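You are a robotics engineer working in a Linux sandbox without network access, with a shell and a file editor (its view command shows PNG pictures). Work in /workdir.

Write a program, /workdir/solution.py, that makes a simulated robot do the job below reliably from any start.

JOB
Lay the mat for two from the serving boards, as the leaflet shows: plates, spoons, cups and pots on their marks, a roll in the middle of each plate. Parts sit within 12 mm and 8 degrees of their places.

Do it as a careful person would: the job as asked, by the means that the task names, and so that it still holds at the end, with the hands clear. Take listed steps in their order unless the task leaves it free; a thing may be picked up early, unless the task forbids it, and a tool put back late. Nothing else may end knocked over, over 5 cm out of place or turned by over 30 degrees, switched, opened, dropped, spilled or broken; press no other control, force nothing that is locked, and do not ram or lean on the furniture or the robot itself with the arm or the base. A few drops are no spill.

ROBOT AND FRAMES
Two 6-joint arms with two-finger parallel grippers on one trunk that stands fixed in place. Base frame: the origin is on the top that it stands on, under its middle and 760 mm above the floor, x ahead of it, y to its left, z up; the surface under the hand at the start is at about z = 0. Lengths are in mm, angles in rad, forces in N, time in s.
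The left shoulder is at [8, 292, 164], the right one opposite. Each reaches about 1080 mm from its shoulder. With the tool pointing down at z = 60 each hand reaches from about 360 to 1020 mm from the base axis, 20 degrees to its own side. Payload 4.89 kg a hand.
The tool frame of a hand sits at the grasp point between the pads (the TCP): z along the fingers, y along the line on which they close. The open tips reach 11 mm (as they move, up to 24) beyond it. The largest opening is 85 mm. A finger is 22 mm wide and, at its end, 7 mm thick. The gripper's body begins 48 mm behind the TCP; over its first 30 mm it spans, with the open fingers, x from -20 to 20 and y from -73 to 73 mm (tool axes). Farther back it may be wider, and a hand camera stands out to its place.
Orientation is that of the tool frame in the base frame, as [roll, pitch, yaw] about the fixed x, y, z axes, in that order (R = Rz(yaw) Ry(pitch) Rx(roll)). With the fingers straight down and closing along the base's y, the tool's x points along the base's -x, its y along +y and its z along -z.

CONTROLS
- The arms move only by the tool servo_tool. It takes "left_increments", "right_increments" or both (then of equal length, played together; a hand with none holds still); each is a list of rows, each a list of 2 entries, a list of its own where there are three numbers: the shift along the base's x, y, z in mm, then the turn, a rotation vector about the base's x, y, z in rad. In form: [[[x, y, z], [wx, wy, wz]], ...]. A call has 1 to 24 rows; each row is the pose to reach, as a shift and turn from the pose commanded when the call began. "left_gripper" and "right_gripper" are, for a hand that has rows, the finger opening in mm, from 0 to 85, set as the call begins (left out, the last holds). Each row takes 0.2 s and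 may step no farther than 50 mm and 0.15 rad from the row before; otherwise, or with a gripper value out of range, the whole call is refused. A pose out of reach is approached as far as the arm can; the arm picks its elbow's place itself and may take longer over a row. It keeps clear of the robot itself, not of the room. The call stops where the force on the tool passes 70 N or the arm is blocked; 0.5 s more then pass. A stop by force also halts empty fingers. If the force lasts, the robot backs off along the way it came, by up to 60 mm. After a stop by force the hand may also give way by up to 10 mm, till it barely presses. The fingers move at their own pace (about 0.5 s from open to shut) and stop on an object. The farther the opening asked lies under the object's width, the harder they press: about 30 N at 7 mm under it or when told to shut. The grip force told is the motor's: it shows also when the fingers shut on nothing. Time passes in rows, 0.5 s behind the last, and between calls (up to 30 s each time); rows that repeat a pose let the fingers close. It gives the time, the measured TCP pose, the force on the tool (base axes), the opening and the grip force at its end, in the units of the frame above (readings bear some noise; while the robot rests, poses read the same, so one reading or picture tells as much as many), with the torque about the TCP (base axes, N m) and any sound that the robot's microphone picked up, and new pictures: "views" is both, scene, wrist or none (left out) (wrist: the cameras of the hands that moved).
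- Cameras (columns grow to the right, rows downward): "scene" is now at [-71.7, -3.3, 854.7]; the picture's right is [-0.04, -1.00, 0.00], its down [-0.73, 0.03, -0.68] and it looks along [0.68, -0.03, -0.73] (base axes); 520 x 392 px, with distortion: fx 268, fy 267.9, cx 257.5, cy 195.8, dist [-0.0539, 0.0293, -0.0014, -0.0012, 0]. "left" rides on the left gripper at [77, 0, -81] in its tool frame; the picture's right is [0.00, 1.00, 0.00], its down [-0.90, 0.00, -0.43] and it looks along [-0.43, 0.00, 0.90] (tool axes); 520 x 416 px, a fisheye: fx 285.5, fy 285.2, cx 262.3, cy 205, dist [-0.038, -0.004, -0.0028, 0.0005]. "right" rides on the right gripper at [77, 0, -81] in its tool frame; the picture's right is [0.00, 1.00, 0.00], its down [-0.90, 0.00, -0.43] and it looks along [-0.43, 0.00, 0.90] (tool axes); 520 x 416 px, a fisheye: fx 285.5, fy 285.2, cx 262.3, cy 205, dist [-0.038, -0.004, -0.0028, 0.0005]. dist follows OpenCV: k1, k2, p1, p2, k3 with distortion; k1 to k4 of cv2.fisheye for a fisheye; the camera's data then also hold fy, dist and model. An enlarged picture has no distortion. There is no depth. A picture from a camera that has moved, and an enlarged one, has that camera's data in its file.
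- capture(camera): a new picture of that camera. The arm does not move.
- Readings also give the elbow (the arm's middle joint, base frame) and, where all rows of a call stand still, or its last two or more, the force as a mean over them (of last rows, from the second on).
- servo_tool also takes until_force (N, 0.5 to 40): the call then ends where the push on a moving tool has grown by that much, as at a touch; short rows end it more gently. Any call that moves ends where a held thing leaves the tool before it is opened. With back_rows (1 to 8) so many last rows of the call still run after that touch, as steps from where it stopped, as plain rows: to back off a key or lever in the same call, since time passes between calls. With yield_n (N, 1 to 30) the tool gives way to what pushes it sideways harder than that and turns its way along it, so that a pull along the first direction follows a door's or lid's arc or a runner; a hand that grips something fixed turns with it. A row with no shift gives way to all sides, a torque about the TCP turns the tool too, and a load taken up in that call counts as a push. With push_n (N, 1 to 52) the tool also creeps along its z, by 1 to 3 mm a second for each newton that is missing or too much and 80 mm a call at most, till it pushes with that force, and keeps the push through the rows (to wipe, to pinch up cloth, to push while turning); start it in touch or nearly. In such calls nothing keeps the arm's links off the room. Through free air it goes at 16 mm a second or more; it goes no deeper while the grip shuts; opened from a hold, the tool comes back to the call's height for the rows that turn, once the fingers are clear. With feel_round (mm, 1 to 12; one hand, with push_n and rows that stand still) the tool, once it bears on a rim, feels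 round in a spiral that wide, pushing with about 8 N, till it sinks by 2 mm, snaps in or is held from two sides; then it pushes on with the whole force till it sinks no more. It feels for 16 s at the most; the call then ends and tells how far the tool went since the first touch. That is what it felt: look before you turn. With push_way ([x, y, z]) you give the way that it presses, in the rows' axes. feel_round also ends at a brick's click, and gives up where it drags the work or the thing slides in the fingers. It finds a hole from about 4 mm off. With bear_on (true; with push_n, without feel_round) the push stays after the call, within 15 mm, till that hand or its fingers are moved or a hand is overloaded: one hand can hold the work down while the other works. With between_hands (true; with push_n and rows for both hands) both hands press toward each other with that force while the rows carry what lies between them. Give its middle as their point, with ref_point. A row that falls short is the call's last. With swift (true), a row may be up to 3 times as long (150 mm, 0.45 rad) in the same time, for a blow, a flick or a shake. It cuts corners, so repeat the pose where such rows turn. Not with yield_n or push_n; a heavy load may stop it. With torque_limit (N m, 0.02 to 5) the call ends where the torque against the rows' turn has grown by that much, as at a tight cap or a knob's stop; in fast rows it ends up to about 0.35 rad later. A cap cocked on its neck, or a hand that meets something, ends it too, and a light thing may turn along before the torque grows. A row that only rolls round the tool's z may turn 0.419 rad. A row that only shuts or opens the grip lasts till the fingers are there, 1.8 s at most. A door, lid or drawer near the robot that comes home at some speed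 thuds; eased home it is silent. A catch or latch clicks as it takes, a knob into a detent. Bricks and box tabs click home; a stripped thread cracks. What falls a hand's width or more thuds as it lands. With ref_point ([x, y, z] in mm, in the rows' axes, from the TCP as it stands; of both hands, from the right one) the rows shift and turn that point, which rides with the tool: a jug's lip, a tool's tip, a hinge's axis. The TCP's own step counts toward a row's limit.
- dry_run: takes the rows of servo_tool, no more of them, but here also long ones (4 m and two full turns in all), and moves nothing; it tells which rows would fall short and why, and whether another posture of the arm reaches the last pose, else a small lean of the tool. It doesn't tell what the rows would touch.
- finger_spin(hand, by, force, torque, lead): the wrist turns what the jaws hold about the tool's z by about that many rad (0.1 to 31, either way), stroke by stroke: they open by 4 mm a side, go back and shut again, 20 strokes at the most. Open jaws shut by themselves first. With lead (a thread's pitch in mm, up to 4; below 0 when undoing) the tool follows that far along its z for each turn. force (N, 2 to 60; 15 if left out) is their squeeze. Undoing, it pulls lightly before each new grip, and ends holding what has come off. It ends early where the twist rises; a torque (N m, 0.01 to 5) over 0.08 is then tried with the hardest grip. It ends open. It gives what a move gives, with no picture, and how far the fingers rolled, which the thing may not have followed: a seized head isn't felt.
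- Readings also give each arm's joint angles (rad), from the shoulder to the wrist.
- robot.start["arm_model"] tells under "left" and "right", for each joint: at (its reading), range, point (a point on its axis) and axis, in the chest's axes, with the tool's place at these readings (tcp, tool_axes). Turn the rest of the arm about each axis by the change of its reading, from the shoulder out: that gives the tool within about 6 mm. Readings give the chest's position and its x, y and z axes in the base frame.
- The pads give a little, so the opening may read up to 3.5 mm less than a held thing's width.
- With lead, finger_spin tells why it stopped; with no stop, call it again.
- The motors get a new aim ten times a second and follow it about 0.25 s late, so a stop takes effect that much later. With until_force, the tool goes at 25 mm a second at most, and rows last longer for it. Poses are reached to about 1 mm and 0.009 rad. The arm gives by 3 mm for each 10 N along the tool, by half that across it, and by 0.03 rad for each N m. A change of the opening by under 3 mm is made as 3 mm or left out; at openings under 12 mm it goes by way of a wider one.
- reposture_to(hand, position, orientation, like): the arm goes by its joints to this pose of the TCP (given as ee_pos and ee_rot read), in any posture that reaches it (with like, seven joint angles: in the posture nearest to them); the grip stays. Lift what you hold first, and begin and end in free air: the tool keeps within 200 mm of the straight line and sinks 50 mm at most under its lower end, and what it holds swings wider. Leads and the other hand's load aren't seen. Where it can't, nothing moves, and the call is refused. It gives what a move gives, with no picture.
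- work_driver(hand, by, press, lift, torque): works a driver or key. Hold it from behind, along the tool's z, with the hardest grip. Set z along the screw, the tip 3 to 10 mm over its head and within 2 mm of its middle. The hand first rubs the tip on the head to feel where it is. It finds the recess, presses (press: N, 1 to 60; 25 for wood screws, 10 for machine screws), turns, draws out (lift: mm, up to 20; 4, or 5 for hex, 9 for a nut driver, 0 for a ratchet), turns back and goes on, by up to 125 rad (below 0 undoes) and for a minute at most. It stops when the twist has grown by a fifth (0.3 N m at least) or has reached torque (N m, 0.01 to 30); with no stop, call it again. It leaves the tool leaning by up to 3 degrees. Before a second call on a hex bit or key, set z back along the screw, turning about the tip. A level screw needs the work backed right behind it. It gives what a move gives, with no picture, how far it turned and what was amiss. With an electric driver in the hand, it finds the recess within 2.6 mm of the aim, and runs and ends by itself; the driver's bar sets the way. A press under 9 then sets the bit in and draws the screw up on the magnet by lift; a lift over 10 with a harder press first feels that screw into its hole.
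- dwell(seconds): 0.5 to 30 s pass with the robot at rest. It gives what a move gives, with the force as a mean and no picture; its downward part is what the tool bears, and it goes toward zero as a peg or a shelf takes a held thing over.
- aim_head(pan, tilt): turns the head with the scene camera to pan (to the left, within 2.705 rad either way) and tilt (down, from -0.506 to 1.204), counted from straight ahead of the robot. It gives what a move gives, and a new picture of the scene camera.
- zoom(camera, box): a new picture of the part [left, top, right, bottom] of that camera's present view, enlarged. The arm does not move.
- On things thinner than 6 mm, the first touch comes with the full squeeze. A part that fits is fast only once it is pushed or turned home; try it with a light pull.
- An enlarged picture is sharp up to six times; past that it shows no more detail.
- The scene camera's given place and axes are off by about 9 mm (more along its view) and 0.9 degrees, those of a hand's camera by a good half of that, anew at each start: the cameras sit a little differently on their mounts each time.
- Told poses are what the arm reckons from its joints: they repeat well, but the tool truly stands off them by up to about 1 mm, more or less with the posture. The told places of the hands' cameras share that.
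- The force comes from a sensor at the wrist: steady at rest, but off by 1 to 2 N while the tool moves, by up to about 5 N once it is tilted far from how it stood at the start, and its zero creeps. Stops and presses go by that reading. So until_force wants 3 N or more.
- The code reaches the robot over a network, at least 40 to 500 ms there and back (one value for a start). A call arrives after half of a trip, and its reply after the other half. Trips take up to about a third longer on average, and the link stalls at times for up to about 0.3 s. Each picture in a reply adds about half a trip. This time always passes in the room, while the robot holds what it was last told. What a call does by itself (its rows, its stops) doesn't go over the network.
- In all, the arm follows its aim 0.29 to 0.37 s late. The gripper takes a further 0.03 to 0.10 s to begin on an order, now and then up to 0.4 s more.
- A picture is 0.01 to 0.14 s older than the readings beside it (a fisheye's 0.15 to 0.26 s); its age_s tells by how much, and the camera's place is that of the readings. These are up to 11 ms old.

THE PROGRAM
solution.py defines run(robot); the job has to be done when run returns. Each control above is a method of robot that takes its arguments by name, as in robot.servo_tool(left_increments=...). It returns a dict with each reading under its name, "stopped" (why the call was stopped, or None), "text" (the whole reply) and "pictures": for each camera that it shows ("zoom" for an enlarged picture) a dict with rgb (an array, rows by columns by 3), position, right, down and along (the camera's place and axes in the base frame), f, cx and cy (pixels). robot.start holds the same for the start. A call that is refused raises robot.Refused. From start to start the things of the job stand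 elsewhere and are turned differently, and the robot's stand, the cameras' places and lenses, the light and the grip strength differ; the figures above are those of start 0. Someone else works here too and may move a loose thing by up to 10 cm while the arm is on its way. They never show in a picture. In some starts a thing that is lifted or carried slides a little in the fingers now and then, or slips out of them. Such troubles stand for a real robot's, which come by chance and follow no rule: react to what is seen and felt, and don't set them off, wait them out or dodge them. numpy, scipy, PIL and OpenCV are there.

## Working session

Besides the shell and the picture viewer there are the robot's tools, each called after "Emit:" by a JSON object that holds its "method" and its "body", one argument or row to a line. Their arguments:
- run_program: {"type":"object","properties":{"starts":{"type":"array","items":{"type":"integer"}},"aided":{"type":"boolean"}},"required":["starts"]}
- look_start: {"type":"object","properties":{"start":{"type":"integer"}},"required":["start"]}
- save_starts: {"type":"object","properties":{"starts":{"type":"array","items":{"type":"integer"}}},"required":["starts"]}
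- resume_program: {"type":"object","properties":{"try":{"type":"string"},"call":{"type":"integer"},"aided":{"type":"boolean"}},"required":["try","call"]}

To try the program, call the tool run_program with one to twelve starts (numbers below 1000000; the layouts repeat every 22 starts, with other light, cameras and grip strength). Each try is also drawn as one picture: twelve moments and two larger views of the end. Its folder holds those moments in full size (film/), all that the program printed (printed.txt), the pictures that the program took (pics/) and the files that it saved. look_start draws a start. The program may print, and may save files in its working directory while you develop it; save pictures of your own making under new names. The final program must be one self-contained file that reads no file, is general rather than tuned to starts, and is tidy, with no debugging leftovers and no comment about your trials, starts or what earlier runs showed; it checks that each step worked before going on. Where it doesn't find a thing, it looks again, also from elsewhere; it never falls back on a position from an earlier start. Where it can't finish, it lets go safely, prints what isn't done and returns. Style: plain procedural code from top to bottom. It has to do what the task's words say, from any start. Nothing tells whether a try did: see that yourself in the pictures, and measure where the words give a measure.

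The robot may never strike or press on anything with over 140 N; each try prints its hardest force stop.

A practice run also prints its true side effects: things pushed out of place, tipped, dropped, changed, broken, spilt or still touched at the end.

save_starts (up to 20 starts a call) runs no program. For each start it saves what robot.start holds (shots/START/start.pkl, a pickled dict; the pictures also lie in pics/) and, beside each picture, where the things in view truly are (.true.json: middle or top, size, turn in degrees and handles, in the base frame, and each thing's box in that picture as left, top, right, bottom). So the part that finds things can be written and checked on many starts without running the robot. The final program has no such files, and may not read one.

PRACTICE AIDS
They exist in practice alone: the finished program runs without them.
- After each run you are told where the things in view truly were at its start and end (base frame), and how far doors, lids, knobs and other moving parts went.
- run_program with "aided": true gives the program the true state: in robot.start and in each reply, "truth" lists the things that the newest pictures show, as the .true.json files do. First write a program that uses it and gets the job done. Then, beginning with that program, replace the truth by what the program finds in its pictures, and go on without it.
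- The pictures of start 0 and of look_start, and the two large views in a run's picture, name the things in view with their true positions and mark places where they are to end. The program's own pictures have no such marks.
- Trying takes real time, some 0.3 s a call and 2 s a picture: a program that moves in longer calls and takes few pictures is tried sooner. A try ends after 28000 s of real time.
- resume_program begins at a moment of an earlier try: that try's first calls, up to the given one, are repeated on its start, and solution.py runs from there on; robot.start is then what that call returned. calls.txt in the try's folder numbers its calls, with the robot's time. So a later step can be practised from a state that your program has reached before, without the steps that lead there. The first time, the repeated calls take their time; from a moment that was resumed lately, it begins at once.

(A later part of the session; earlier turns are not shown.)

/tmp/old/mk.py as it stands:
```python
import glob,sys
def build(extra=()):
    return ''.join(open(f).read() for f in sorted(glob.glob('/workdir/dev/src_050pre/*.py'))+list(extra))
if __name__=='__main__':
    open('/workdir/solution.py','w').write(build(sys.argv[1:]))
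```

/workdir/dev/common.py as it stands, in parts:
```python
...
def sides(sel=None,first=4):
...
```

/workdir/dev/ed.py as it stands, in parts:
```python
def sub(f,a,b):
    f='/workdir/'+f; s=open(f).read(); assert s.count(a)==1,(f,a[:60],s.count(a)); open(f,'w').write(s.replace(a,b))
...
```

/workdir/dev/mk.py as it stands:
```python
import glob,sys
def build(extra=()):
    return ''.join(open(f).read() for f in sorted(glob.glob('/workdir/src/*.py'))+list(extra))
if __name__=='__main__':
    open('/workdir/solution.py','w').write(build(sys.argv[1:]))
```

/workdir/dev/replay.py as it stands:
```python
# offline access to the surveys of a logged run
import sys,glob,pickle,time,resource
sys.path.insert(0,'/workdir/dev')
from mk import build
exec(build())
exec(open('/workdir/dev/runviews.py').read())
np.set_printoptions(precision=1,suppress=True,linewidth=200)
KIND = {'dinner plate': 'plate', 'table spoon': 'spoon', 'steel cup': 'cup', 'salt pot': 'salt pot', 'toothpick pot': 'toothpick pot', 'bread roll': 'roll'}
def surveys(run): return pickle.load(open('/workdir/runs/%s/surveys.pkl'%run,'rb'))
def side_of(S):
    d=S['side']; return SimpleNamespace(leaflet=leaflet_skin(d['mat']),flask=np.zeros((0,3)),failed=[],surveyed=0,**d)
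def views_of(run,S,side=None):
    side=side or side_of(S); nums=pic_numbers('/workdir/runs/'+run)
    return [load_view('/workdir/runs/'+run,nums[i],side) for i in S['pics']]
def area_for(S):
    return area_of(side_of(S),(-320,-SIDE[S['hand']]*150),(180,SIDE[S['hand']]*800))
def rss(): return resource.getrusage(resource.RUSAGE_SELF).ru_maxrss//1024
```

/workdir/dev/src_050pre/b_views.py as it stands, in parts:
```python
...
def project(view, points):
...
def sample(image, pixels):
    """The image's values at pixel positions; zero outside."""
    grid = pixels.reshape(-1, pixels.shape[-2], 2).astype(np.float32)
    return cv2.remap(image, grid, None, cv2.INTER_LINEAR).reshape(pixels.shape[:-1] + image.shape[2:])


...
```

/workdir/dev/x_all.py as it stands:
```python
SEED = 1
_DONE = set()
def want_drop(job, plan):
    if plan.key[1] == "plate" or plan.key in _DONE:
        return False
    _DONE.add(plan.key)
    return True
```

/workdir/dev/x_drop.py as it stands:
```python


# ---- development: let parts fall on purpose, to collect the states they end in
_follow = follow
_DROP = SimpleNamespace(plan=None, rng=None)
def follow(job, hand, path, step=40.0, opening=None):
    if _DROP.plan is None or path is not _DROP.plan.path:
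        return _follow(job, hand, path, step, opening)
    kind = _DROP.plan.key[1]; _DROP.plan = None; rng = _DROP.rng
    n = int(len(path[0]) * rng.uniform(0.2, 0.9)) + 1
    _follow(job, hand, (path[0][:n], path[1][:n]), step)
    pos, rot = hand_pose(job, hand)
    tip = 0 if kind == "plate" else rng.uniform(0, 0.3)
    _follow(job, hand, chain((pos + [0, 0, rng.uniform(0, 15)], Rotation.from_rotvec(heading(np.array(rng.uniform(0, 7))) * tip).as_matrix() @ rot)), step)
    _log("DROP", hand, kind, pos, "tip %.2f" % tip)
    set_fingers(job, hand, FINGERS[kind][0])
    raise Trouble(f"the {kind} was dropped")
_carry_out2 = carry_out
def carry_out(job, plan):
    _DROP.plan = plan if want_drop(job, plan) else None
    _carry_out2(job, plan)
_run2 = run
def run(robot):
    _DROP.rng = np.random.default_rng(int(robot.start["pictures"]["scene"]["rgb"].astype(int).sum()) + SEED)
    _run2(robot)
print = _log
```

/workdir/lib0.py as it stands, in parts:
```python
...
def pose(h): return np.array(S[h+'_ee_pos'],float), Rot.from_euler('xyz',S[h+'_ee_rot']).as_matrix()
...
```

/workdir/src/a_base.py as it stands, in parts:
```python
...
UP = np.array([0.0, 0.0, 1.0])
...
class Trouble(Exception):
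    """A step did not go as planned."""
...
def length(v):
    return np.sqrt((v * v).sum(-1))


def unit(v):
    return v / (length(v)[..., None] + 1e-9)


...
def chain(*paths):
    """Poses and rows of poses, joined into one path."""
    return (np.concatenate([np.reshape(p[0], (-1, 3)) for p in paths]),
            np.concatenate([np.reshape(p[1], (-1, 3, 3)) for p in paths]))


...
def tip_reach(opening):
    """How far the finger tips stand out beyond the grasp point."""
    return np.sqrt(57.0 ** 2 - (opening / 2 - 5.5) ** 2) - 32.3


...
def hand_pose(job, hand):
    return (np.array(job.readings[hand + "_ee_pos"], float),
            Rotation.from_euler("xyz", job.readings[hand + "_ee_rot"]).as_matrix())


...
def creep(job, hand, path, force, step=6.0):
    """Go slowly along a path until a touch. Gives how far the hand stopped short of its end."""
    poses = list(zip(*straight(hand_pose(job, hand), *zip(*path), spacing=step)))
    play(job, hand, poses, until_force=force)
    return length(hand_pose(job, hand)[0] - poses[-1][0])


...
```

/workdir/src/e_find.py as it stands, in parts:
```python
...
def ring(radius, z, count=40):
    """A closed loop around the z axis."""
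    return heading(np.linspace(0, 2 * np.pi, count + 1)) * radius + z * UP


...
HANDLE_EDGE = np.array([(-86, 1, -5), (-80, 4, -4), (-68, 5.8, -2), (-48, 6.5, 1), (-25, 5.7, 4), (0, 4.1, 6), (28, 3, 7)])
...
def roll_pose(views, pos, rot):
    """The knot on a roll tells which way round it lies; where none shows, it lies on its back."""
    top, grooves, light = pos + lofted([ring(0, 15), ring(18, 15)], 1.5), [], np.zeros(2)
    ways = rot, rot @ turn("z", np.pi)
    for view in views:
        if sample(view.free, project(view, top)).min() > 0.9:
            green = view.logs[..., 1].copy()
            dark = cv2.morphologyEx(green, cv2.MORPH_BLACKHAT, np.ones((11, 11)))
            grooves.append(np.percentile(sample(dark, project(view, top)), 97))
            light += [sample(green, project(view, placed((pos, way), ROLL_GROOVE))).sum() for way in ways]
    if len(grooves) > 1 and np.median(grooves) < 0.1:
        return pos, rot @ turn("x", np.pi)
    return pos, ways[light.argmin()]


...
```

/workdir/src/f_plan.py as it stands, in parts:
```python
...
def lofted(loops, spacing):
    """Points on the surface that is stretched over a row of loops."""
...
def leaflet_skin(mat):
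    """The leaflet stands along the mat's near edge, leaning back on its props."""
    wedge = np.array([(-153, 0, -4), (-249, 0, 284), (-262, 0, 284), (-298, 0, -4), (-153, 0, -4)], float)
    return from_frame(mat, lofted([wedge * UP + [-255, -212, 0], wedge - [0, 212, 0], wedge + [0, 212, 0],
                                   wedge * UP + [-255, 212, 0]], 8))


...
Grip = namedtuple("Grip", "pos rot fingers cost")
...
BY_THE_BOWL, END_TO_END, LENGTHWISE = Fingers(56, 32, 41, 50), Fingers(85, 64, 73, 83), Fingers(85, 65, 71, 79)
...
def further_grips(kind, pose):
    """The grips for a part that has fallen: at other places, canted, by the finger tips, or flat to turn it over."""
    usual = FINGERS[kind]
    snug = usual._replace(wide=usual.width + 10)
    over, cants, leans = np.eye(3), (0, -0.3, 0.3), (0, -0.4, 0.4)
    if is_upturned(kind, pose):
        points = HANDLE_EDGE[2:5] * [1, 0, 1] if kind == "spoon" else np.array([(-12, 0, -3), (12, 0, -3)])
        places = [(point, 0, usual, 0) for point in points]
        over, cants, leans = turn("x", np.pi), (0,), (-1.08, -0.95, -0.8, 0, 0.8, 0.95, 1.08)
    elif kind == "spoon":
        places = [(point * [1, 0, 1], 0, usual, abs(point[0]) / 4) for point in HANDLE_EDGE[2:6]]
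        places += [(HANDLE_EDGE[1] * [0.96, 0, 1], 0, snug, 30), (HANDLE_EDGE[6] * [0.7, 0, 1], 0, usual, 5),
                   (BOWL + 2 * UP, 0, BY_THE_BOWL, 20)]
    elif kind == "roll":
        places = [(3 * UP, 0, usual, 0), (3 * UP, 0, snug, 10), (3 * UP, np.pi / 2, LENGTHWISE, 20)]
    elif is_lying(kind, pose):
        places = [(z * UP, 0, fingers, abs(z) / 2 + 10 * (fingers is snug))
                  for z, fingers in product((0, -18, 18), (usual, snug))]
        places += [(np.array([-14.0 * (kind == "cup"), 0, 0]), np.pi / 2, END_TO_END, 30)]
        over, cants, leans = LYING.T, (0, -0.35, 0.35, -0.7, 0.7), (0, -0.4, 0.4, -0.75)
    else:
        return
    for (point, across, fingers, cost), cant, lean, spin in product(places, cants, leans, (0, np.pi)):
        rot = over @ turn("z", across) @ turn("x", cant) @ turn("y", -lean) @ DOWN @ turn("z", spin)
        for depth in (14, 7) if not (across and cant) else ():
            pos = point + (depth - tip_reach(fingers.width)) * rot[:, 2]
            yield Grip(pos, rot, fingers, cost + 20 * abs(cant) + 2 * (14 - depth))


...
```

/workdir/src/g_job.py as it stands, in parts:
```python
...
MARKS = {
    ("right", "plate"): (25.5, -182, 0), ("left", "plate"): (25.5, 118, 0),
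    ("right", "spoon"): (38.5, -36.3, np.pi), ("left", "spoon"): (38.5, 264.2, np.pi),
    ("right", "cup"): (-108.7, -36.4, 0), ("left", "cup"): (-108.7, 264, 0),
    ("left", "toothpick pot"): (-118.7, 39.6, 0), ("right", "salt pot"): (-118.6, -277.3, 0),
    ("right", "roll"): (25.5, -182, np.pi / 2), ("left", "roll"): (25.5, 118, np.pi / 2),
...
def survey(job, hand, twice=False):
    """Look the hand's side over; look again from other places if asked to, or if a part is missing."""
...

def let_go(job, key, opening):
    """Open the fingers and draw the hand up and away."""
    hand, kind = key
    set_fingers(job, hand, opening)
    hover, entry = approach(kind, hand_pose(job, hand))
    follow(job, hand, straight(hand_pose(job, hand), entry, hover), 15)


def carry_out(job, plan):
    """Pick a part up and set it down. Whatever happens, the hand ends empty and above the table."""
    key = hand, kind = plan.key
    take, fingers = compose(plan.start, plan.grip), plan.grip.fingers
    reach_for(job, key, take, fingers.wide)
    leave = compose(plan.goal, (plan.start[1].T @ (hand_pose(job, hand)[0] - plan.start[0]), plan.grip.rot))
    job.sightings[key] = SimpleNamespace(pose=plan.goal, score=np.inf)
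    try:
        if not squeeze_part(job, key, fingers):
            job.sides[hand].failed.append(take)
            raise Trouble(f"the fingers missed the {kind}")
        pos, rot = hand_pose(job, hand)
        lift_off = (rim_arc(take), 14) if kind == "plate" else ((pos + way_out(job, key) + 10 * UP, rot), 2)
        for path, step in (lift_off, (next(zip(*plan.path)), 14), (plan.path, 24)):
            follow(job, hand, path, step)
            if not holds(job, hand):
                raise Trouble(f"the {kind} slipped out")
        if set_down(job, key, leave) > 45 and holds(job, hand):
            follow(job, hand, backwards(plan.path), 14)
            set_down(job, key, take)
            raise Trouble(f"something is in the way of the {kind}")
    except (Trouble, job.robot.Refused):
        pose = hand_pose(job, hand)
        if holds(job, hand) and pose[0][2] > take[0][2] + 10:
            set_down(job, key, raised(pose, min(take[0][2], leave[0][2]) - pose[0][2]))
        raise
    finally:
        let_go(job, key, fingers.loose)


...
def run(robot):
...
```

View /workdir/runs/050_start6/film.png

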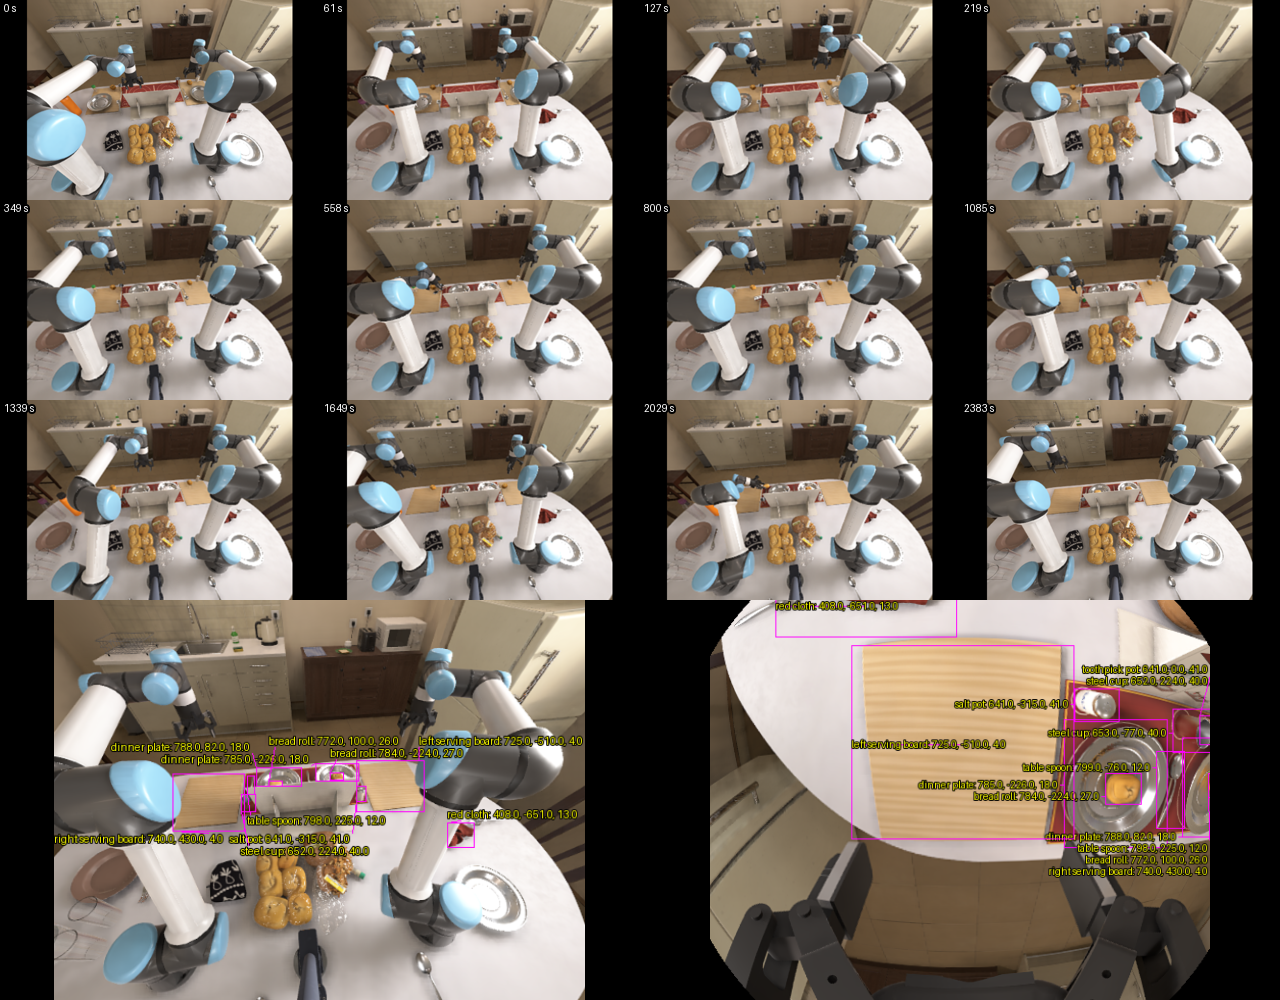

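```bash
cd /workdir && awk -F'[][]' '$2>=825 && $2<=1000' runs/050_start6/log.txt | grep -vE "plate |spoon  |cup  |toothpick pot \[|print" | cut -c1-190
```

```text
[833]   locate left 28.9s clock 1782.3 board [740.5 430.6   8.    0. ] flask 1980
[833]      roll          [877.9 237.4  27.4] yaw 135.3 tilt 180 sc 0.23    err [-0.1  0.4  2.4] yaw -4.7 tilt 160
[833] MOVE ('left', 'roll') cost 287 [877.9 237.4  27.4] -> [870.5 328.6  45.6] tool [878.  237.3  36.7] [ 6.3 -6.2 -4.7] [862.1 328.6  41.4] [ 8.1 -0.  -5.9] lift 43
[835]     servo l 10 uf 3.5 pos [878.  237.7  81.5] F [ 1.1 -2.2 -2. ] w 72.5 ff 0.0 |  []
[836]     close look True [-0.7  1.6 -1.2] 0.30
[837]     servo l 13 uf 3.5 pos [878.1 236.7  37.1] F [ 1.  -1.5 -1.5] w 72.5 ff 0.1 |  []
[838]     servo l 4 uf None pos [878.1 237.6  36.9] F [ 1.3 -1.7 -1.8] w 62.4 ff 0.0 |  []
[839]     servo l 4 uf None pos [878.5 236.9  36.2] F [ 0.8 -1.8 -1.5] w 48.7 ff 0.9 | stopped in row 4 (left hand): the held thing left the tool; the comman []
[840]     servo l 4 uf None pos [878.6 237.   36.3] F [ 1.3 -1.9 -1.8] w 48.7 ff 0.5 |  []
[850]     holds False 48.4 0.1 [ 2.4 -1.6 -1.3] [13.  7. 18.]
[856]     holds False 48.4 0.0 [ 2.5 -1.6 -1.5] [13.  6. 18.]
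[857]     servo l 4 uf None pos [862.1 329.   66.4] F [ 2.6 -1.4 -1.4] w 62.4 ff 0.0 |  []
[858] TROUBLE the roll slipped out
[858] the roll slipped out; looking again
[886]   locate left 8.8s clock 1901.2 board [740.5 430.6   8.    0. ] flask 1980
[886]      roll          [888.8 222.8  30.7] yaw 102.1 tilt 180 sc 0.22    err [-1.2  0.8  5.7] yaw -5.9 tilt 160
[886] MOVE ('left', 'roll') cost 290 [888.8 222.8  30.7] -> [870.5 328.6  45.6] tool [884.  245.3  41.6] [ 1.7 -8.  -5.8] [850.7 328.6  61.5] [ 8.8 -0.  -4.8] lift 60
[888]     servo l 9 uf 3.5 pos [884.6 245.1  86.7] F [-0.2 -1.4 -1.9] w 72.5 ff 0.1 |  []
[889]     close look True [1.  8.2 0.1] 0.13
[890]     servo l 13 uf 3.5 pos [883.6 245.4  41.1] F [-0.8 -1.  -2.2] w 72.5 ff 0.1 |  []
[891]     servo l 4 uf None pos [883.6 245.4  41. ] F [-0.2 -1.1 -2. ] w 62.4 ff 0.0 |  []
[892]     servo l 4 uf None pos [883.6 245.5  41. ] F [-0.1 -0.9 -2.1] w 48.4 ff 0.6 |  []
[899]     holds False 48.4 0.1 [-0.5 -1.7 -2.7] [-16. -17.  13.]
[905]     holds False 48.4 0.2 [-0.6 -1.5 -3.1] [-22. -18.  13.]
[906]     servo l 4 uf None pos [883.9 245.5  51.4] F [-0.7 -1.7 -2.8] w 62.4 ff 0.0 |  []
[907] TROUBLE the roll slipped out
[907] the roll slipped out; looking again
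[935]   locate left 9.1s clock 1996.9 board [740.5 430.6   8.    0. ] flask 1980
[935]      roll          [888.4 227.1  30.9] yaw 102.4 tilt 180 sc 0.23    err [-0.6  1.1  5.9] yaw -5.6 tilt 162
[935] MOVE ('left', 'roll') cost 288 [888.4 227.1  30.9] -> [870.5 328.6  45.6] tool [883.4 249.5  41.8] [ 1.7 -7.9 -5.8] [850.7 328.6  61.5] [ 8.8 -0.  -4.8] lift 40
[937]     servo l 10 uf 3.5 pos [883.1 249.   86.3] F [ 0.1 -1.1 -2.4] w 72.5 ff 0.1 |  []
[938]     close look True [ 1.1  5.1 -0.9] 0.18
[939]     servo l 13 uf 3.5 pos [883.3 249.8  42.1] F [-0.3 -1.5 -1.4] w 72.5 ff 0.1 |  []
[940]     servo l 4 uf None pos [883.3 249.8  42.1] F [-0.6 -1.6 -1.6] w 62.4 ff 0.0 |  []
[941]     servo l 4 uf None pos [883.3 249.8  42.1] F [-0.8 -1.5 -1.6] w 48.7 ff 0.9 |  []
[948]     holds False 48.4 0.1 [ 0.1 -0.8 -3.3] [-30. -12.   3.]
[954]     holds False 48.4 0.0 [ 0.4 -0.8 -2.9] [-26.  -9.   0.]
[955]     servo l 4 uf None pos [883.2 249.9  51.7] F [ 0.1 -0.7 -3.1] w 62.4 ff 0.0 |  []
[956] TROUBLE the roll slipped out
[956] the roll slipped out; looking again
[984]   locate left 10.2s clock 2094.1 board [740.5 430.6   8.    0. ] flask 1980
[984]      roll          [888.3 228.1  30.8] yaw 102.4 tilt 0 sc 0.23    err [-0.7  1.1  5.8] yaw -5.6 tilt 163
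[984] MOVE ('left', 'roll') cost 54 [888.3 228.1  30.8] -> [786.9  81.   26.5] tool [888.3 228.1  37.8] [  0.   0. -10.] [786.9  81.   33.5] [  0.   0. -10.] lift 70
[986]     servo l 10 uf 3.5 pos [888.6 228.2  82.7] F [-0.4  0.1  0.1] w 72.5 ff 0.1 |  []
[987]     close look True [ 1.4  0.9 -0.8] 0.15
[988]     servo l 13 uf 3.5 pos [888.2 228.   38.3] F [-0.7 -0.4 -1.2] w 72.5 ff 0.0 |  []
[989]     servo l 4 uf None pos [888.3 228.   38.3] F [-0.4 -0.4 -1.2] w 62.4 ff 0.0 |  []
[990]     servo l 4 uf None pos [888.2 227.8  38. ] F [-0.2  0.7 -0.9] w 48.4 ff 1.3 | stopped in row 4 (left hand): the held thing left the tool; the comman []
[991]     servo l 4 uf None pos [888.4 227.9  37.8] F [ 0.1  0.9 -1. ] w 48.4 ff 1.1 |  []
[995]     servo l 13 uf 3.5 pos [786.9  80.5  37.7] F [ 0.3 -0.2 -0.9] w 48.4 ff 1.1 | stopped in row 13 (left hand): the force on the tool changed by as muc []
[996]     servo l 4 uf None pos [786.9  80.5  38. ] F [ 0.3  0.  -0.5] w 61.9 ff 0.1 |  []
```

```bash
cd /workdir && cat > dev/t_knot2.py <<'E'
import sys
src=open('/workdir/dev/t_drop.py').read().split("if __name__")[0]; exec(src)
OPT=[(18,15,97),(14,15,97),(14,12,97),(12,14,95),(15,12,93)]
def knot(views,pos):
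    res=[]
    for r,h,q in OPT:
        top=pos+lofted([ring(0,h),ring(r,h)],1.5); out=[]
        for v in views:
            px=project(v,top)
            if sample(v.free,px).min()>0.9:
                out.append(np.percentile(sample(cv2.morphologyEx(v.logs[...,1].copy(),cv2.MORPH_BLACKHAT,np.ones((11,11))),px),q))
        res.append(np.median(out))
    return np.array(res)*100
def work2(run):
    res=[]
    try: SS=surveys(run)
    except Exception: return res
    for i,S in enumerate(SS):
        key=(S['hand'],'roll')
        if key in S['parts'] and not S.get('final') and (i<2 or i>=len(SS)-(10 if run[:3]=='050' else 3)):
            p=S['parts'][key][0]; T=[t for t in S.get('truth',[]) if t['name']=='bread roll' and length(p-t['centre'])<15]
            try: res.append((bool(T) and T[-1]['tilt']>90,knot(views_of(run,S),p),run,i))
            except Exception as e: continue
    return res
if __name__=='__main__':
    runs=[os.path.basename(d) for p in ('033','042','043','023','019','031','050') for d in glob.glob('/workdir/runs/%s_*'%p)]
    with Pool(2) as p: res=sum(p.map(work2,runs,1),[])
    up=np.array([r[1] for r in res if not r[0]]); print(len(up)); print(np.sort(up,0)[:5])
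    for r in res:
        if r[0]: print(r)
E
time OMP_NUM_THREADS=1 timeout 560 python dev/t_knot2.py; python dev/crop.py 050_start6 24 888 228 25 2>&1 | tail -2; python - <<'E'
import pickle
S=pickle.load(open('/workdir/runs/050_start6/surveys.pkl','rb')); print(len(S),[(i,s['hand'][0],len(s['pics'])) for i,s in enumerate(S)][-10:])
E
```

```text
198
[[20.  17.6 16.2 14.7 13.3]
 [27.8 27.1 28.7 23.9 21.1]
 [28.3 30.4 29.  24.4 22.2]
 [29.  30.4 29.9 24.5 25.3]
 [29.5 31.  30.6 25.3 26. ]]
(True, array([9.8, 5.1, 3.7, 2.9, 3.2], dtype=float32), '050_start6', 25)
(True, array([9.4, 5.4, 4.3, 4. , 3.7], dtype=float32), '050_start6', 26)
(True, array([8.4, 6.5, 4.1, 3.1, 3.6], dtype=float32), '050_start6', 27)
(True, array([10.7,  6.6,  4.1,  3.4,  3.6], dtype=float32), '050_start6', 28)
(True, array([2.9, 2.7, 2.7, 2.3, 2.3], dtype=float32), '050_start6', 29)
(True, array([2.2, 2.1, 2. , 1.7, 1.6], dtype=float32), '050_start6', 30)
(True, array([1.9, 2. , 1.9, 1.8, 1.5], dtype=float32), '050_start6', 31)
33 [(23, 'r', 14), (24, 'r', 7), (25, 'l', 14), (26, 'l', 14), (27, 'l', 14), (28, 'l', 14), (29, 'l', 7), (30, 'l', 14), (31, 'l', 14), (32, 'r', 7)]
real	0m35.945s
user	0m54.632s
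sys	0m11.465s
```

```bash
cd /workdir && python - <<'E'
exec(open('dev/ed.py').read())
sub('src/e_find.py','lofted([ring(0, 15), ring(18, 15)], 1.5)','lofted([ring(0, 12), ring(14, 12)], 1.5)')
sub('src/e_find.py','''np.median(grooves) < 0.1:
        return pos, rot''','''np.median(grooves) < 0.09:
        return pos - 4 * UP, rot''')
sub('src/f_plan.py','''        points = HANDLE_EDGE[2:5] * [1, 0, 1] if kind == "spoon" else np.array([(-12, 0, -3), (12, 0, -3)])
''','''        points = HANDLE_EDGE[2:5] * [1, 0, 1] if kind == "spoon" else np.zeros((1, 3))
''')
sub('src/f_plan.py','''        for depth in (14, 7) if not (across and cant) else ():
            pos = point + (depth - tip_reach(fingers.width)) * rot[:, 2]
            yield Grip(pos, rot, fingers, cost + 20 * abs(cant) + 2 * (14 - depth))
''','''        for depth in depths if not (across and cant) else ():
            pos = point + (depth - tip_reach(fingers.width)) * rot[:, 2]
            yield Grip(pos, rot, fingers, cost + 20 * abs(cant) + 2 * (depths[0] - depth))
''')
sub('src/f_plan.py','''    over, cants, leans = np.eye(3), (0, -0.3, 0.3), (0, -0.4, 0.4)
''','''    over, cants, leans = np.eye(3), (0, -0.3, 0.3), (0, -0.4, 0.4)
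    depths = (20, 14) if kind == "roll" else (14, 7)
''')
sub('src/f_plan.py','places = [(3 * UP, 0, usual, 0), (3 * UP, 0, snug, 10), (3 * UP, np.pi / 2, LENGTHWISE, 20)]','places = [(6 * UP, 0, usual, 0), (6 * UP, 0, snug, 10), (6 * UP, np.pi / 2, LENGTHWISE, 20)]')
sub('src/g_job.py','''def let_go(''','''def tip_over(job, key, pose):
    """Draw a part that has been set down on its edge toward its underside, so that it pivots in the fingers."""
    pos, rot = hand_pose(job, key[0])
    creep(job, key[0], chain((pos - 3 * UP, rot), (pos - 3 * UP - 20 * unit(pose[1][:, 2] * [1, 1, 0]), rot)), 8, 3)


def let_go(''')
sub('src/g_job.py','''            raise Trouble(f"something is in the way of the {kind}")
''','''            raise Trouble(f"something is in the way of the {kind}")
        if kind == "roll" and 0 < plan.goal[1][2, 2] < 0.9:
            tip_over(job, key, plan.goal)
''')
E
U=1 OMP_NUM_THREADS=1 timeout 560 python dev/t_rec.py "roll"; python dev/mk.py dev/log.py; sed -n 805,835p runs/050_start6/calls.txt | cut -c1-100
```

```text
    12      right roll     [ 798 -196   24] tilt 177: park(467)[w72 c0] TURN64 z[ 0.   0.9 -0.5]>[ 0.   0.8 -0.6] park(257) mark(55) 21s
    13      left  roll     [879 213  20] tilt 175: TURN64 z[ 0.  -0.9 -0.5]>[ 0.   0.8 -0.6] park(271)[w72 c0] mark(45) 9s
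BAD 14      right roll     [ 811 -289   31] tilt 137: NOPLAN 9s
    9       right roll     [ 746 -238   24] tilt 178: park(487)[w72 c12] TURN64 z[ 0.   0.9 -0.5]>[ 0.   0.8 -0.6] park(257) mark(37) 20s
1 bad of 4
805 1740.6 s servo_tool
806 1743.2 s servo_tool
807 1743.2 s zoom
808 1745.9 s servo_tool
809 1745.9 s zoom
810 1749.6 s servo_tool
811 1749.7 s zoom
812 1752.5 s servo_tool
813 1752.5 s zoom
814 1755.2 s servo_tool
815 1755.3 s zoom
816 1759.0 s servo_tool
817 1759.0 s zoom
818 1761.3 s servo_tool
819 1761.4 s zoom
820 1764.4 s servo_tool
821 1764.5 s zoom
822 1767.0 s servo_tool
823 1767.0 s zoom
824 1770.7 s servo_tool
825 1770.8 s zoom
826 1773.6 s servo_tool
827 1773.7 s zoom
828 1776.3 s servo_tool
829 1776.4 s zoom
830 1780.0 s servo_tool
831 1780.1 s zoom
832 1782.3 s servo_tool
833 1782.4 s zoom
834 1817.2 s servo_tool
835 1820.3 s servo_tool
```

Emit:
{"method": "resume_program", "body": {
  "try": "050_start6",
  "call": 833,
  "aided": true
}}

```text
start 6: the program ran to its end; ended at 1872 s after 56 calls; force stops 0; side effects: none; picture: runs/051_start6/film.png
truly, at the start (base frame, mm): dinner plate middle [675.0, -543.0, 22.0], turned 90.0 degrees; table spoon middle [705.0, -385.0, 16.0], turned 180.0 degrees; steel cup middle [877.0, -349.0, 43.0], turned -83.0 degrees; bread roll middle [855.0, -480.0, 28.0], turned 180.0 degrees; salt pot middle [892.0, -584.0, 45.0], turned 75.0 degrees; dinner plate middle [690.0, 463.0, 22.0], turned 90.0 degrees; table spoon middle [618.0, 274.0, 13.0], turned 14.0 degrees; steel cup middle [847.0, 272.0, 43.0], turned 77.0 degrees; bread roll middle [889.0, 369.0, 28.0], turned -140.0 degrees; toothpick pot middle [876.0, 555.0, 45.0], turned 65.0 degrees; table laying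 leaflet middle [535.0, -40.0, 143.0], turned 90.0 degrees; left serving board middle [725.0, -510.0, 4.0], turned 90.0 degrees; printed table mat middle [760.0, -40.0, 2.0], turned 90.0 degrees; bag of rolls middle [253.0, 80.0, 30.0]; bag of snacks middle [296.0, -96.0, 32.0]; pot holder middle [292.0, 287.0, 9.0]
truly, at the end (base frame, mm): dinner plate middle [785.0, -226.0, 18.0], turned 91.0 degrees; table spoon middle [799.0, -76.0, 12.0], turned -180.0 degrees; steel cup middle [653.0, -77.0, 40.0], turned 39.0 degrees; bread roll middle [784.0, -224.0, 27.0], turned 90.0 degrees; salt pot middle [641.0, -315.0, 41.0], turned -8.0 degrees; dinner plate middle [788.0, 82.0, 18.0], turned 136.0 degrees; table spoon middle [798.0, 225.0, 12.0], turned 180.0 degrees; steel cup middle [652.0, 224.0, 40.0], turned -146.0 degrees; bread roll middle [878.0, 237.0, 25.0], turned 140.0 degrees; toothpick pot middle [641.0, 0.0, 41.0], turned 92.0 degrees; left serving board middle [725.0, -510.0, 4.0], turned 90.0 degrees; table laying leaflet middle [535.0, -40.0, 143.0], turned 90.0 degrees; right serving board middle [740.0, 430.0, 4.0], turned 90.0 degrees; printed table mat middle [760.0, -40.0, 2.0], turned 90.0 degrees; orange flask middle [600.0, 655.0, 124.0], turned -90.0 degrees
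stopped: the right hand's camera does not find the mat
not done: plate (right), plate (left), spoon (right), spoon (left), cup (right), cup (left), toothpick pot (left), salt pot (right), roll (right), roll (left)
```

```bash
cd /workdir && cat > dev/mkres.py <<'E'
import sys,pickle,numpy as np
SS=pickle.load(open('/workdir/runs/%s/surveys.pkl'%sys.argv[1],'rb'))
cal={S['hand']:{k:np.array(S['side'][k]).tolist() for k in ('mat','correction','white')} for S in SS[:2]}
open('/workdir/dev/x_res.py','w').write('''
_CAL = %r
def calibrate(job, hand):
    side = job.sides[hand]
    side.mat, side.correction, side.white = np.array(_CAL[hand]["mat"]), np.array(_CAL[hand]["correction"]), np.float32(_CAL[hand]["white"])
    side.leaflet = leaflet_skin(side.mat)
    for key in MARKS:
        job.tries[key] = 0
    survey(job, hand)
print = _log
''' % cal)
E
python dev/mkres.py 050_start6 && python dev/mk.py dev/log.py dev/x_res.py
```

```text
(no output)
```

Emit:
{"method": "resume_program", "body": {
  "try": "050_start6",
  "call": 833,
  "aided": true
}}

```text
start 6: the program ran to its end; ended at 2084 s after 129 calls; force stops 0; side effects: none; picture: runs/052_start6/film.png
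truly, at the start (base frame, mm): dinner plate middle [675.0, -543.0, 22.0], turned 90.0 degrees; table spoon middle [705.0, -385.0, 16.0], turned 180.0 degrees; steel cup middle [877.0, -349.0, 43.0], turned -83.0 degrees; bread roll middle [855.0, -480.0, 28.0], turned 180.0 degrees; salt pot middle [892.0, -584.0, 45.0], turned 75.0 degrees; dinner plate middle [690.0, 463.0, 22.0], turned 90.0 degrees; table spoon middle [618.0, 274.0, 13.0], turned 14.0 degrees; steel cup middle [847.0, 272.0, 43.0], turned 77.0 degrees; bread roll middle [889.0, 369.0, 28.0], turned -140.0 degrees; toothpick pot middle [876.0, 555.0, 45.0], turned 65.0 degrees; table laying leaflet middle [535.0, -40.0, 143.0], turned 90.0 degrees; left serving board middle [725.0, -510.0, 4.0], turned 90.0 degrees; printed table mat middle [760.0, -40.0, 2.0], turned 90.0 degrees; bag of rolls middle [253.0, 80.0, 30.0]; bag of snacks middle [296.0, -96.0, 32.0]; pot holder middle [292.0, 287.0, 9.0]
truly, at the end (base frame, mm): dinner plate middle [785.0, -226.0, 18.0], turned 91.0 degrees; table spoon middle [799.0, -76.0, 12.0], turned -180.0 degrees; steel cup middle [653.0, -77.0, 40.0], turned 39.0 degrees; bread roll middle [784.0, -224.0, 27.0], turned 90.0 degrees; salt pot middle [641.0, -315.0, 41.0], turned -8.0 degrees; dinner plate middle [788.0, 82.0, 18.0], turned 136.0 degrees; table spoon middle [799.0, 226.0, 12.0], turned -180.0 degrees; steel cup middle [652.0, 224.0, 40.0], turned -146.0 degrees; bread roll middle [786.0, 83.0, 27.0], turned 92.0 degrees; toothpick pot middle [641.0, 0.0, 41.0], turned 92.0 degrees; orange flask middle [600.0, 655.0, 124.0], turned -90.0 degrees; left serving board middle [725.0, -510.0, 4.0], turned 90.0 degrees; right serving board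 middle [740.0, 430.0, 4.0], turned 90.0 degrees; red cloth middle [408.0, -651.0, 13.0], its own corners [[357.0, -520.0, 3.0], [330.0, -669.0, 6.0], [351.0, -742.0, 23.0], [466.0, -549.0, 21.0]], 51% lying open
```

```bash
cd /workdir && grep -vE "plate +\[|spoon  |cup  |pot +\[|print" runs/052_start6/log.txt | cut -c1-190
```

```text
[16]   locate right 11.0s clock 1806.4 board [ 724.6 -507.3    8.     0. ] flask 0
[16]      roll          [ 783.5 -224.2   27. ] yaw 89.4 tilt 0 sc 0.59 ON err [-0.5 -0.2  0. ] yaw -0.6 tilt 0
[30]   locate left 16.7s clock 1838.0 board [740.5 430.6   8.    0. ] flask 1980
[30]      roll          [877.7 237.3  24.5] yaw 135.4 tilt 180 sc 0.24    err [-0.3  0.3 -0.5] yaw -4.6 tilt 160
[30] MOVE ('left', 'roll') cost 325 [877.7 237.3  24.5] -> [726.5 340.6  45.6] tool [874.8 240.2  28.5] [ 5.1 -5.  -7. ] [730.3 344.4  47.5] [-6.6 -6.6 -3.4] lift 91
[32]     servo l 12 uf 3.5 pos [875.  240.1  73.5] F [ 0.3 -1.3 -1.2] w 72.5 ff 0.1 |  []
[33]     close look True [ 1.1  0.2 -0.5] 0.19
[34]     servo l 13 uf 3.5 pos [875.2 240.8  29. ] F [ 0.6 -1.3 -1.5] w 72.5 ff 0.1 |  []
[35]     servo l 4 uf None pos [875.2 240.7  28.9] F [ 0.6 -1.2 -1.3] w 62.4 ff 0.0 |  []
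[36]     servo l 4 uf None pos [875.  240.7  29.4] F [ 1.1 -1.5 -0.5] w 48.4 ff 1.4 | stopped in row 4 (left hand): the held thing left the tool; the comman []
[37]     servo l 4 uf None pos [875.  240.5  29.3] F [ 0.9 -1.2 -1.3] w 48.4 ff 1.6 |  []
[41]     servo l 14 uf None pos [730.6 344.3 117.3] F [-3.2 -1.8 -3.8] w 48.4 ff 1.4 |  []
[42]     servo l 12 uf 3.5 pos [730.  345.   47.1] F [-2.3 -1.5 -3.4] w 48.4 ff 1.7 |  []
[43]     servo l 9 uf 8 pos [743.7 359.7  44. ] F [-3.3 -1.8 -4.5] w 48.4 ff 1.4 |  []
[44]     servo l 4 uf None pos [743.7 359.7  43.9] F [-3.3 -1.7 -3.6] w 61.9 ff 0.0 |  []
[45]     servo l 10 uf None pos [744.4 360.  140.4] F [-2.7 -1.8 -4.6] w 61.9 ff 0.0 |  []
[59]   locate left 2.6s clock 1926.7 board [740.5 430.6   8.    0. ] flask 1980
[59]      roll          [710.7 319.6  29. ] yaw 40.4 tilt 180 sc 0.32    err [-0.3  1.6  2. ] yaw 178.4 tilt 171
[59] MOVE ('left', 'roll') cost 253 [710.7 319.6  29. ] -> [654.5 376.6  45.8] tool [715.  323.3  32. ] [-6.7 -5.7 -4.7] [650.5 380.6  48.9] [ 6.2 -6.2 -4.9] lift 42
[60]     servo l 13 uf None pos [715.5 323.2 139.8] F [-2.6 -0.8 -3.1] w 72.0 ff 0.0 |  []
[61]     servo l 11 uf 3.5 pos [715.1 323.2  76.9] F [-3.  -0.9 -2.6] w 72.0 ff 0.0 |  []
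[62]     close look True [ 1.1  0.3 -0.1] 0.21
[63]     servo l 13 uf 3.5 pos [715.  323.1  32.3] F [-2.6 -1.4 -2.7] w 72.0 ff 0.0 |  []
[64]     servo l 4 uf None pos [715.  323.1  32.2] F [-2.7 -1.6 -2.8] w 61.9 ff 0.1 |  []
[65]     servo l 4 uf None pos [715.  323.3  32.5] F [-2.7 -1.  -1.8] w 49.3 ff 1.9 |  []
[66]     servo l 9 uf None pos [714.8 323.1  41.7] F [-2.9 -1.6 -4.1] w 49.3 ff 1.9 |  []
[67]     servo l 6 uf None pos [714.8 323.2  73.9] F [-2.7 -1.8 -4.1] w 49.3 ff 2.4 |  []
[70]     servo l 5 uf 3.5 pos [649.9 380.4  47.4] F [ 0.7 -1.6 -1.8] w 49.3 ff 1.8 |  []
[71]     servo l 9 uf 8 pos [635.9 394.4  44.4] F [ 1.5 -2.4 -2.3] w 48.7 ff 1.5 |  []
[72]     servo l 4 uf None pos [635.9 394.4  44.3] F [ 1.3 -2.3 -1.5] w 62.4 ff 0.2 |  []
[87]   locate left 2.7s clock 1997.2 board [740.5 430.6   8.    0. ] flask 1980
[87]      roll          [620.2 415.1  29. ] yaw -51.1 tilt 0 sc 0.45    err [-0.8  1.1  1. ] yaw -2.1 tilt 0
[87] MOVE ('left', 'roll') cost 68 [620.2 415.1  29. ] -> [786.9  81.   26.5] tool [620.2 415.1  36. ] [  0.   0. -10.] [786.9  81.   33.5] [  0.   0. -10.] lift 100
[89]     servo l 10 uf 3.5 pos [620.4 415.3  81.6] F [-0.5 -0.4 -0.5] w 72.5 ff 0.1 |  []
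[90]     close look True [ 0.7 -0.6  0.1] 0.48
[91]     servo l 13 uf 3.5 pos [620.3 415.4  35.5] F [-0.1 -0.4 -0.8] w 72.5 ff 0.0 |  []
[92]     servo l 4 uf None pos [620.3 415.4  35.5] F [ 0.  -0.5 -0.5] w 62.4 ff 0.0 |  []
[93]     servo l 4 uf None pos [620.3 414.8  35.2] F [-0.5  0.3 -0.7] w 49.3 ff 2.9 | stopped in row 4 (left hand): the held thing left the tool; the comman []
[94]     servo l 4 uf None pos [620.2 415.3  35.2] F [-0.8  0.  -1.1] w 48.7 ff 1.1 |  []
[99]     servo l 18 uf 3.5 pos [786.4  81.   33.5] F [-0.7  0.8  0.3] w 48.7 ff 1.1 |  []
[100]     servo l 4 uf None pos [786.7  81.1  32.5] F [ 0.3  0.4 -0.6] w 62.4 ff 0.0 |  []
[115]   locate left 2.5s clock 2060.1 board [740.5 430.6   8.    0. ] flask 1980
[115]      roll          [786.7  83.1  25.2] yaw 91.4 tilt 0 sc 0.52 ON err [ 0.7  0.1 -1.8] yaw -0.6 tilt 0
[129]   locate right 1.2s clock 2083.5 board [ 724.6 -507.3    8.     0. ] flask 0
[129]      roll          [ 783.5 -224.1   26.8] yaw 89.5 tilt 0 sc 0.59 ON err [-0.5 -0.1 -0.2] yaw -0.5 tilt 0
[129] the mat is laid
```

```bash
cd /workdir && grep -E "DROP|TROUBLE" runs/048_start11/log.txt runs/048_start13/log.txt | grep spoon; python dev/mkres.py 048_start13 && cat > dev/x_only.py <<'E'
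_lay = lay_the_mat
def lay_the_mat(job):
    for key in MARKS:
        if key[1] not in ONLY:
            job.tries[key] = 0
    _serve = serve
    def serve2(job, key):
        if key[1] not in ONLY or key[0] not in ONLY:
            raise Trouble("end of test")
        _serve(job, key)
    globals()["serve"] = serve2
    _lay(job)
E
echo 'ONLY=("spoon","plate","right")' > dev/x_arg.py; python dev/mk.py dev/log.py dev/x_res.py dev/x_only.py dev/x_arg.py
```

```text
runs/048_start11/log.txt:[83] DROP right spoon [ 703.9 -360.2  105.5] tip 0.12
runs/048_start11/log.txt:[92] TROUBLE the spoon was dropped
runs/048_start11/log.txt:[112] DROP left spoon [713.8 190.6 135.2] tip 0.18
runs/048_start11/log.txt:[121] TROUBLE the spoon was dropped
runs/048_start13/log.txt:[73] DROP right spoon [ 763.9 -132.5  165.8] tip 0.14
runs/048_start13/log.txt:[82] TROUBLE the spoon was dropped
runs/048_start13/log.txt:[91] DROP left spoon [760.9 241.   79.7] tip 0.04
runs/048_start13/log.txt:[100] TROUBLE the spoon was dropped
```

Emit:
{"method": "resume_program", "body": {
  "try": "048_start13",
  "call": 82,
  "aided": true
}}

```text
start 13: the program ran to its end; ended at 593 s after 147 calls; force stops 0; side effects: none; picture: runs/053_start13/film.png
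truly, at the start (base frame, mm): dinner plate middle [675.0, -543.0, 22.0], turned 90.0 degrees; table spoon middle [644.0, -335.0, 13.0], turned -41.0 degrees; steel cup middle [877.0, -366.0, 44.0], turned 23.0 degrees; bread roll middle [855.0, -480.0, 28.0], turned -180.0 degrees; salt pot middle [773.0, -374.0, 45.0], turned -20.0 degrees; dinner plate middle [690.0, 463.0, 22.0], turned 90.0 degrees; table spoon middle [676.0, 276.0, 13.0], turned -162.0 degrees; steel cup middle [899.0, 282.0, 44.0], turned 145.0 degrees; bread roll middle [869.0, 422.0, 28.0], turned -177.0 degrees; toothpick pot middle [891.0, 558.0, 45.0], turned -169.0 degrees; table laying leaflet middle [535.0, -40.0, 143.0], turned 90.0 degrees; printed table mat middle [760.0, -40.0, 2.0], turned 90.0 degrees; left serving board middle [725.0, -510.0, 4.0], turned 90.0 degrees; right serving board middle [740.0, 430.0, 4.0], turned 90.0 degrees; red cloth middle [408.0, -651.0, 13.0], its own corners [[357.0, -520.0, 3.0], [331.0, -669.0, 6.0], [351.0, -742.0, 23.0], [466.0, -549.0, 21.0]], 51% lying open; bag of rolls middle [253.0, 80.0, 30.0]
truly, at the end (base frame, mm): dinner plate middle [784.0, -224.0, 18.0], turned 106.0 degrees; table spoon middle [798.0, -75.0, 12.0], turned 179.0 degrees; steel cup middle [877.0, -366.0, 44.0], turned 23.0 degrees; bread roll middle [855.0, -480.0, 28.0], turned -180.0 degrees; salt pot middle [773.0, -374.0, 45.0], turned -20.0 degrees; dinner plate middle [790.0, 74.0, 18.0], turned 122.0 degrees; table spoon middle [676.0, 276.0, 13.0], turned -162.0 degrees; steel cup middle [899.0, 282.0, 44.0], turned 145.0 degrees; bread roll middle [869.0, 422.0, 28.0], turned -177.0 degrees; toothpick pot middle [891.0, 558.0, 45.0], turned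 -169.0 degrees; orange flask middle [600.0, 655.0, 124.0], turned -90.0 degrees; left serving board middle [725.0, -510.0, 4.0], turned 90.0 degrees; right serving board middle [740.0, 430.0, 4.0], turned 90.0 degrees; drinking bottle middle [570.0, 785.0, 117.0], turned -90.0 degrees; red cloth middle [408.0, -651.0, 13.0], its own corners [[357.0, -520.0, 3.0], [331.0, -669.0, 6.0], [351.0, -742.0, 23.0], [466.0, -549.0, 21.0]], 51% lying open
```

```bash
cd /workdir && grep -vE "plate +\[|roll  |cup  |pot +\[|print" $(ls -d runs/* | tail -1)/log.txt | cut -c1-190
```

```text
[16]   locate right 12.5s clock 255.8 board [ 723.9 -510.9    8.     0. ] flask 0
[16]      spoon         [772.5 -79.4  13.9] yaw 175.9 tilt 9 sc 0.29    err [-0.5  0.6 -0.1] yaw -0.1 tilt 175
[30]   locate left 13.7s clock 290.4 board [740.2 431.2   8.    0. ] flask 1980
[30]      spoon         [675.8 277.7  12.5] yaw -161.7 tilt 0 sc 0.35    err [-0.2  1.7 -0.5] yaw 0.3 tilt 2
[30] MOVE ('right', 'spoon') cost 79 [772.5 -79.4  13.9] -> [798.5 -75.2  12.5] tool [769.7 -78.8  32.2] [ 1.5 -0.3 -9.9] [798.5 -75.2  31. ] [  0.   0. -10.] lift 70
[33]     servo r 11 uf 3.5 pos [769.  -78.7  79.2] F [0.3 0.  0.8] w 21.6 ff 0.0 |  []
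[34]     close look True [0.  0.1 0.3] 0.20
[35]     servo r 13 uf 3.5 pos [769.2 -79.   32.3] F [0.5 0.  1. ] w 21.6 ff 0.0 |  []
[36]     servo r 4 uf None pos [769.2 -79.   32.3] F [ 0.6 -0.1  0.8] w 0.0 ff 12.7 |  []
[36]     holds False 0.0 12.7 [ 0.6 -0.1  0.8] [ 2. 11.  1.]
[36]     holds False 0.0 12.7 [ 0.6 -0.1  0.8] [ 2. 11.  1.]
[37]     servo r 4 uf None pos [769.2 -79.   32.3] F [ 0.7 -0.2  0.9] w 16.7 ff 0.1 |  []
[38] TROUBLE the fingers missed the spoon
[38] the fingers missed the spoon; looking again
[67]   locate right 15.3s clock 373.4 board [ 723.9 -506.9    8.     0. ] flask 0
[67]      spoon         [773.1 -75.9  15.3] yaw 176.4 tilt 174 sc 0.50    err [0.1 1.1 1.3] yaw 0.4 tilt 175
[67] MOVE ('right', 'spoon') cost 481 [773.1 -75.9  15.3] -> [ 673.9 -464.9   15. ] tool [839.2 -78.7  40.6] [ 0.8 -0.8 -9.9] [ 673.9 -532.9   34.7] [  0.  -0. -10.] lift 100
[70]     servo r 9 uf 3.5 pos [838.8 -78.5  91. ] F [0.2 0.  0.1] w 22.3 ff 0.1 |  []
[71]     close look True [ 1.2 -0.3  1.6] 0.43
[72]     servo r 14 uf 3.5 pos [838.9 -78.6  40.5] F [0.3 0.4 0.4] w 22.3 ff 0.2 |  []
[73]     servo r 4 uf None pos [839.  -78.6  40.5] F [0.4 0.3 0.7] w 12.1 ff 23.2 |  []
[78]     servo r 18 uf 3.5 pos [ 674.3 -532.9   32.6] F [0.5 0.1 1.3] w 12.1 ff 22.7 | stopped in row 18 (right hand): the force on the tool changed by as mu []
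[79]     servo r 4 uf None pos [ 673.4 -532.8   32.5] F [ 0.5 -0.1  0.3] w 16.7 ff 0.1 |  []
[94]   locate right 5.4s clock 456.2 board [ 723.9 -510.9    8.     0. ] flask 0
[94]      spoon         [ 671.9 -464.2   19.3] yaw 91.1 tilt 175 sc 0.38    err [-0.1 -0.2  2.3] yaw 0.1 tilt 175
[94] MOVE ('right', 'spoon') cost 190 [ 671.9 -464.2   19.3] -> [ 637.9 -444.9   64. ] tool [ 672.7 -527.7   31.9] [ 0.1  8.4 -5.4] [ 637.9 -497.2  102.2] [ 0.   9.7 -2.6] lift 90
[96]     servo r 11 uf 3.5 pos [ 672.1 -531.    78.6] F [ 0.8 -1.5  3.5] w 22.0 ff 0.1 |  []
[97]     close look True [ 0.4  0.  -0.4] 0.34
[98]     servo r 13 uf 3.5 pos [ 672.9 -527.8   31.7] F [ 1.2 -2.   3. ] w 22.0 ff 0.0 |  []
[99]     servo r 4 uf None pos [ 672.9 -527.9   31.7] F [ 1.  -1.9  3.4] w 12.4 ff 22.7 |  []
[104]     servo r 9 uf 3.5 pos [ 637.7 -497.2   97.4] F [ 0.5 -1.9  4.5] w 12.4 ff 22.2 |  []
[105]     servo r 4 uf None pos [ 637.7 -497.1   97.4] F [ 0.8 -1.9  3.7] w 16.7 ff 0.2 |  []
[120]   locate right 4.9s clock 527.7 board [ 723.9 -510.9    8.     0. ] flask 0
[120]      spoon         [ 636.8 -459.9   13.6] yaw 90.5 tilt 0 sc 0.45    err [-0.2  0.1 -2.4] yaw 0.5 tilt 0
[120] MOVE ('right', 'spoon') cost 58 [ 636.8 -459.9   13.6] -> [798.5 -75.2  12.5] tool [ 636.8 -459.9   35.2] [  0.   0. -10.] [798.5 -75.2  34. ] [  0.   0. -10.] lift 70
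[122]     servo r 10 uf 3.5 pos [ 636.7 -460.3   80.5] F [ 0.4 -0.5  0. ] w 22.3 ff 0.0 |  []
[123]     close look True [0.5 0.4 0.1] 0.27
[124]     servo r 13 uf 3.5 pos [ 637.3 -460.2   34.6] F [0.1 0.  0. ] w 22.3 ff 0.1 |  []
[125]     servo r 4 uf None pos [ 637.2 -460.2   34.7] F [0.1 0.1 0.4] w 8.5 ff 23.1 |  []
[130]     servo r 13 uf 3.5 pos [798.4 -74.4  30.5] F [ 0.7 -0.5  0.9] w 8.5 ff 23.2 | stopped in row 13 (right hand): the force on the tool changed by as mu []
[131]     servo r 4 uf None pos [798.4 -74.4  30.5] F [ 0.4 -0.1  0. ] w 16.7 ff 0.0 |  []
[147]   locate right 4.1s clock 592.6 board [ 723.9 -510.9    8.     0. ] flask 0
[147]      spoon         [798.4 -73.7   9.6] yaw 179.1 tilt 0 sc 0.51 ON err [ 0.4  1.3 -2.4] yaw 0.1 tilt 0
[147] stopped: end of test
[147] not done: spoon (left), cup (right), cup (left), toothpick pot (left), salt pot (right), roll (right), roll (left)
```

```bash
cd /workdir && sed -i 's/SEED = 1/SEED = 2/' dev/x_all.py && python dev/mk.py dev/log.py dev/x_drop.py dev/x_all.py && cat > dev/sum.sh <<'E'
#!/bin/bash
for d in /workdir/runs/$1_*; do echo "== $d"; grep -E "MOVE|DROP|looking again|MISSING|is laid|not done|stopped:" $d/log.txt | sed -E "s/ tool .*//; s/; looking again//; s/\('(r|l)[a-z]*', '([a-z ]*)'\)/\1 \2/; s/\.[0-9]* / /g; s/\.[0-9]*\]/]/g; s/ +/ /g" | grep -v "was dropped" | cut -c1-${2:-90}; done
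E
chmod +x dev/sum.sh
```

```text
(no output)
```

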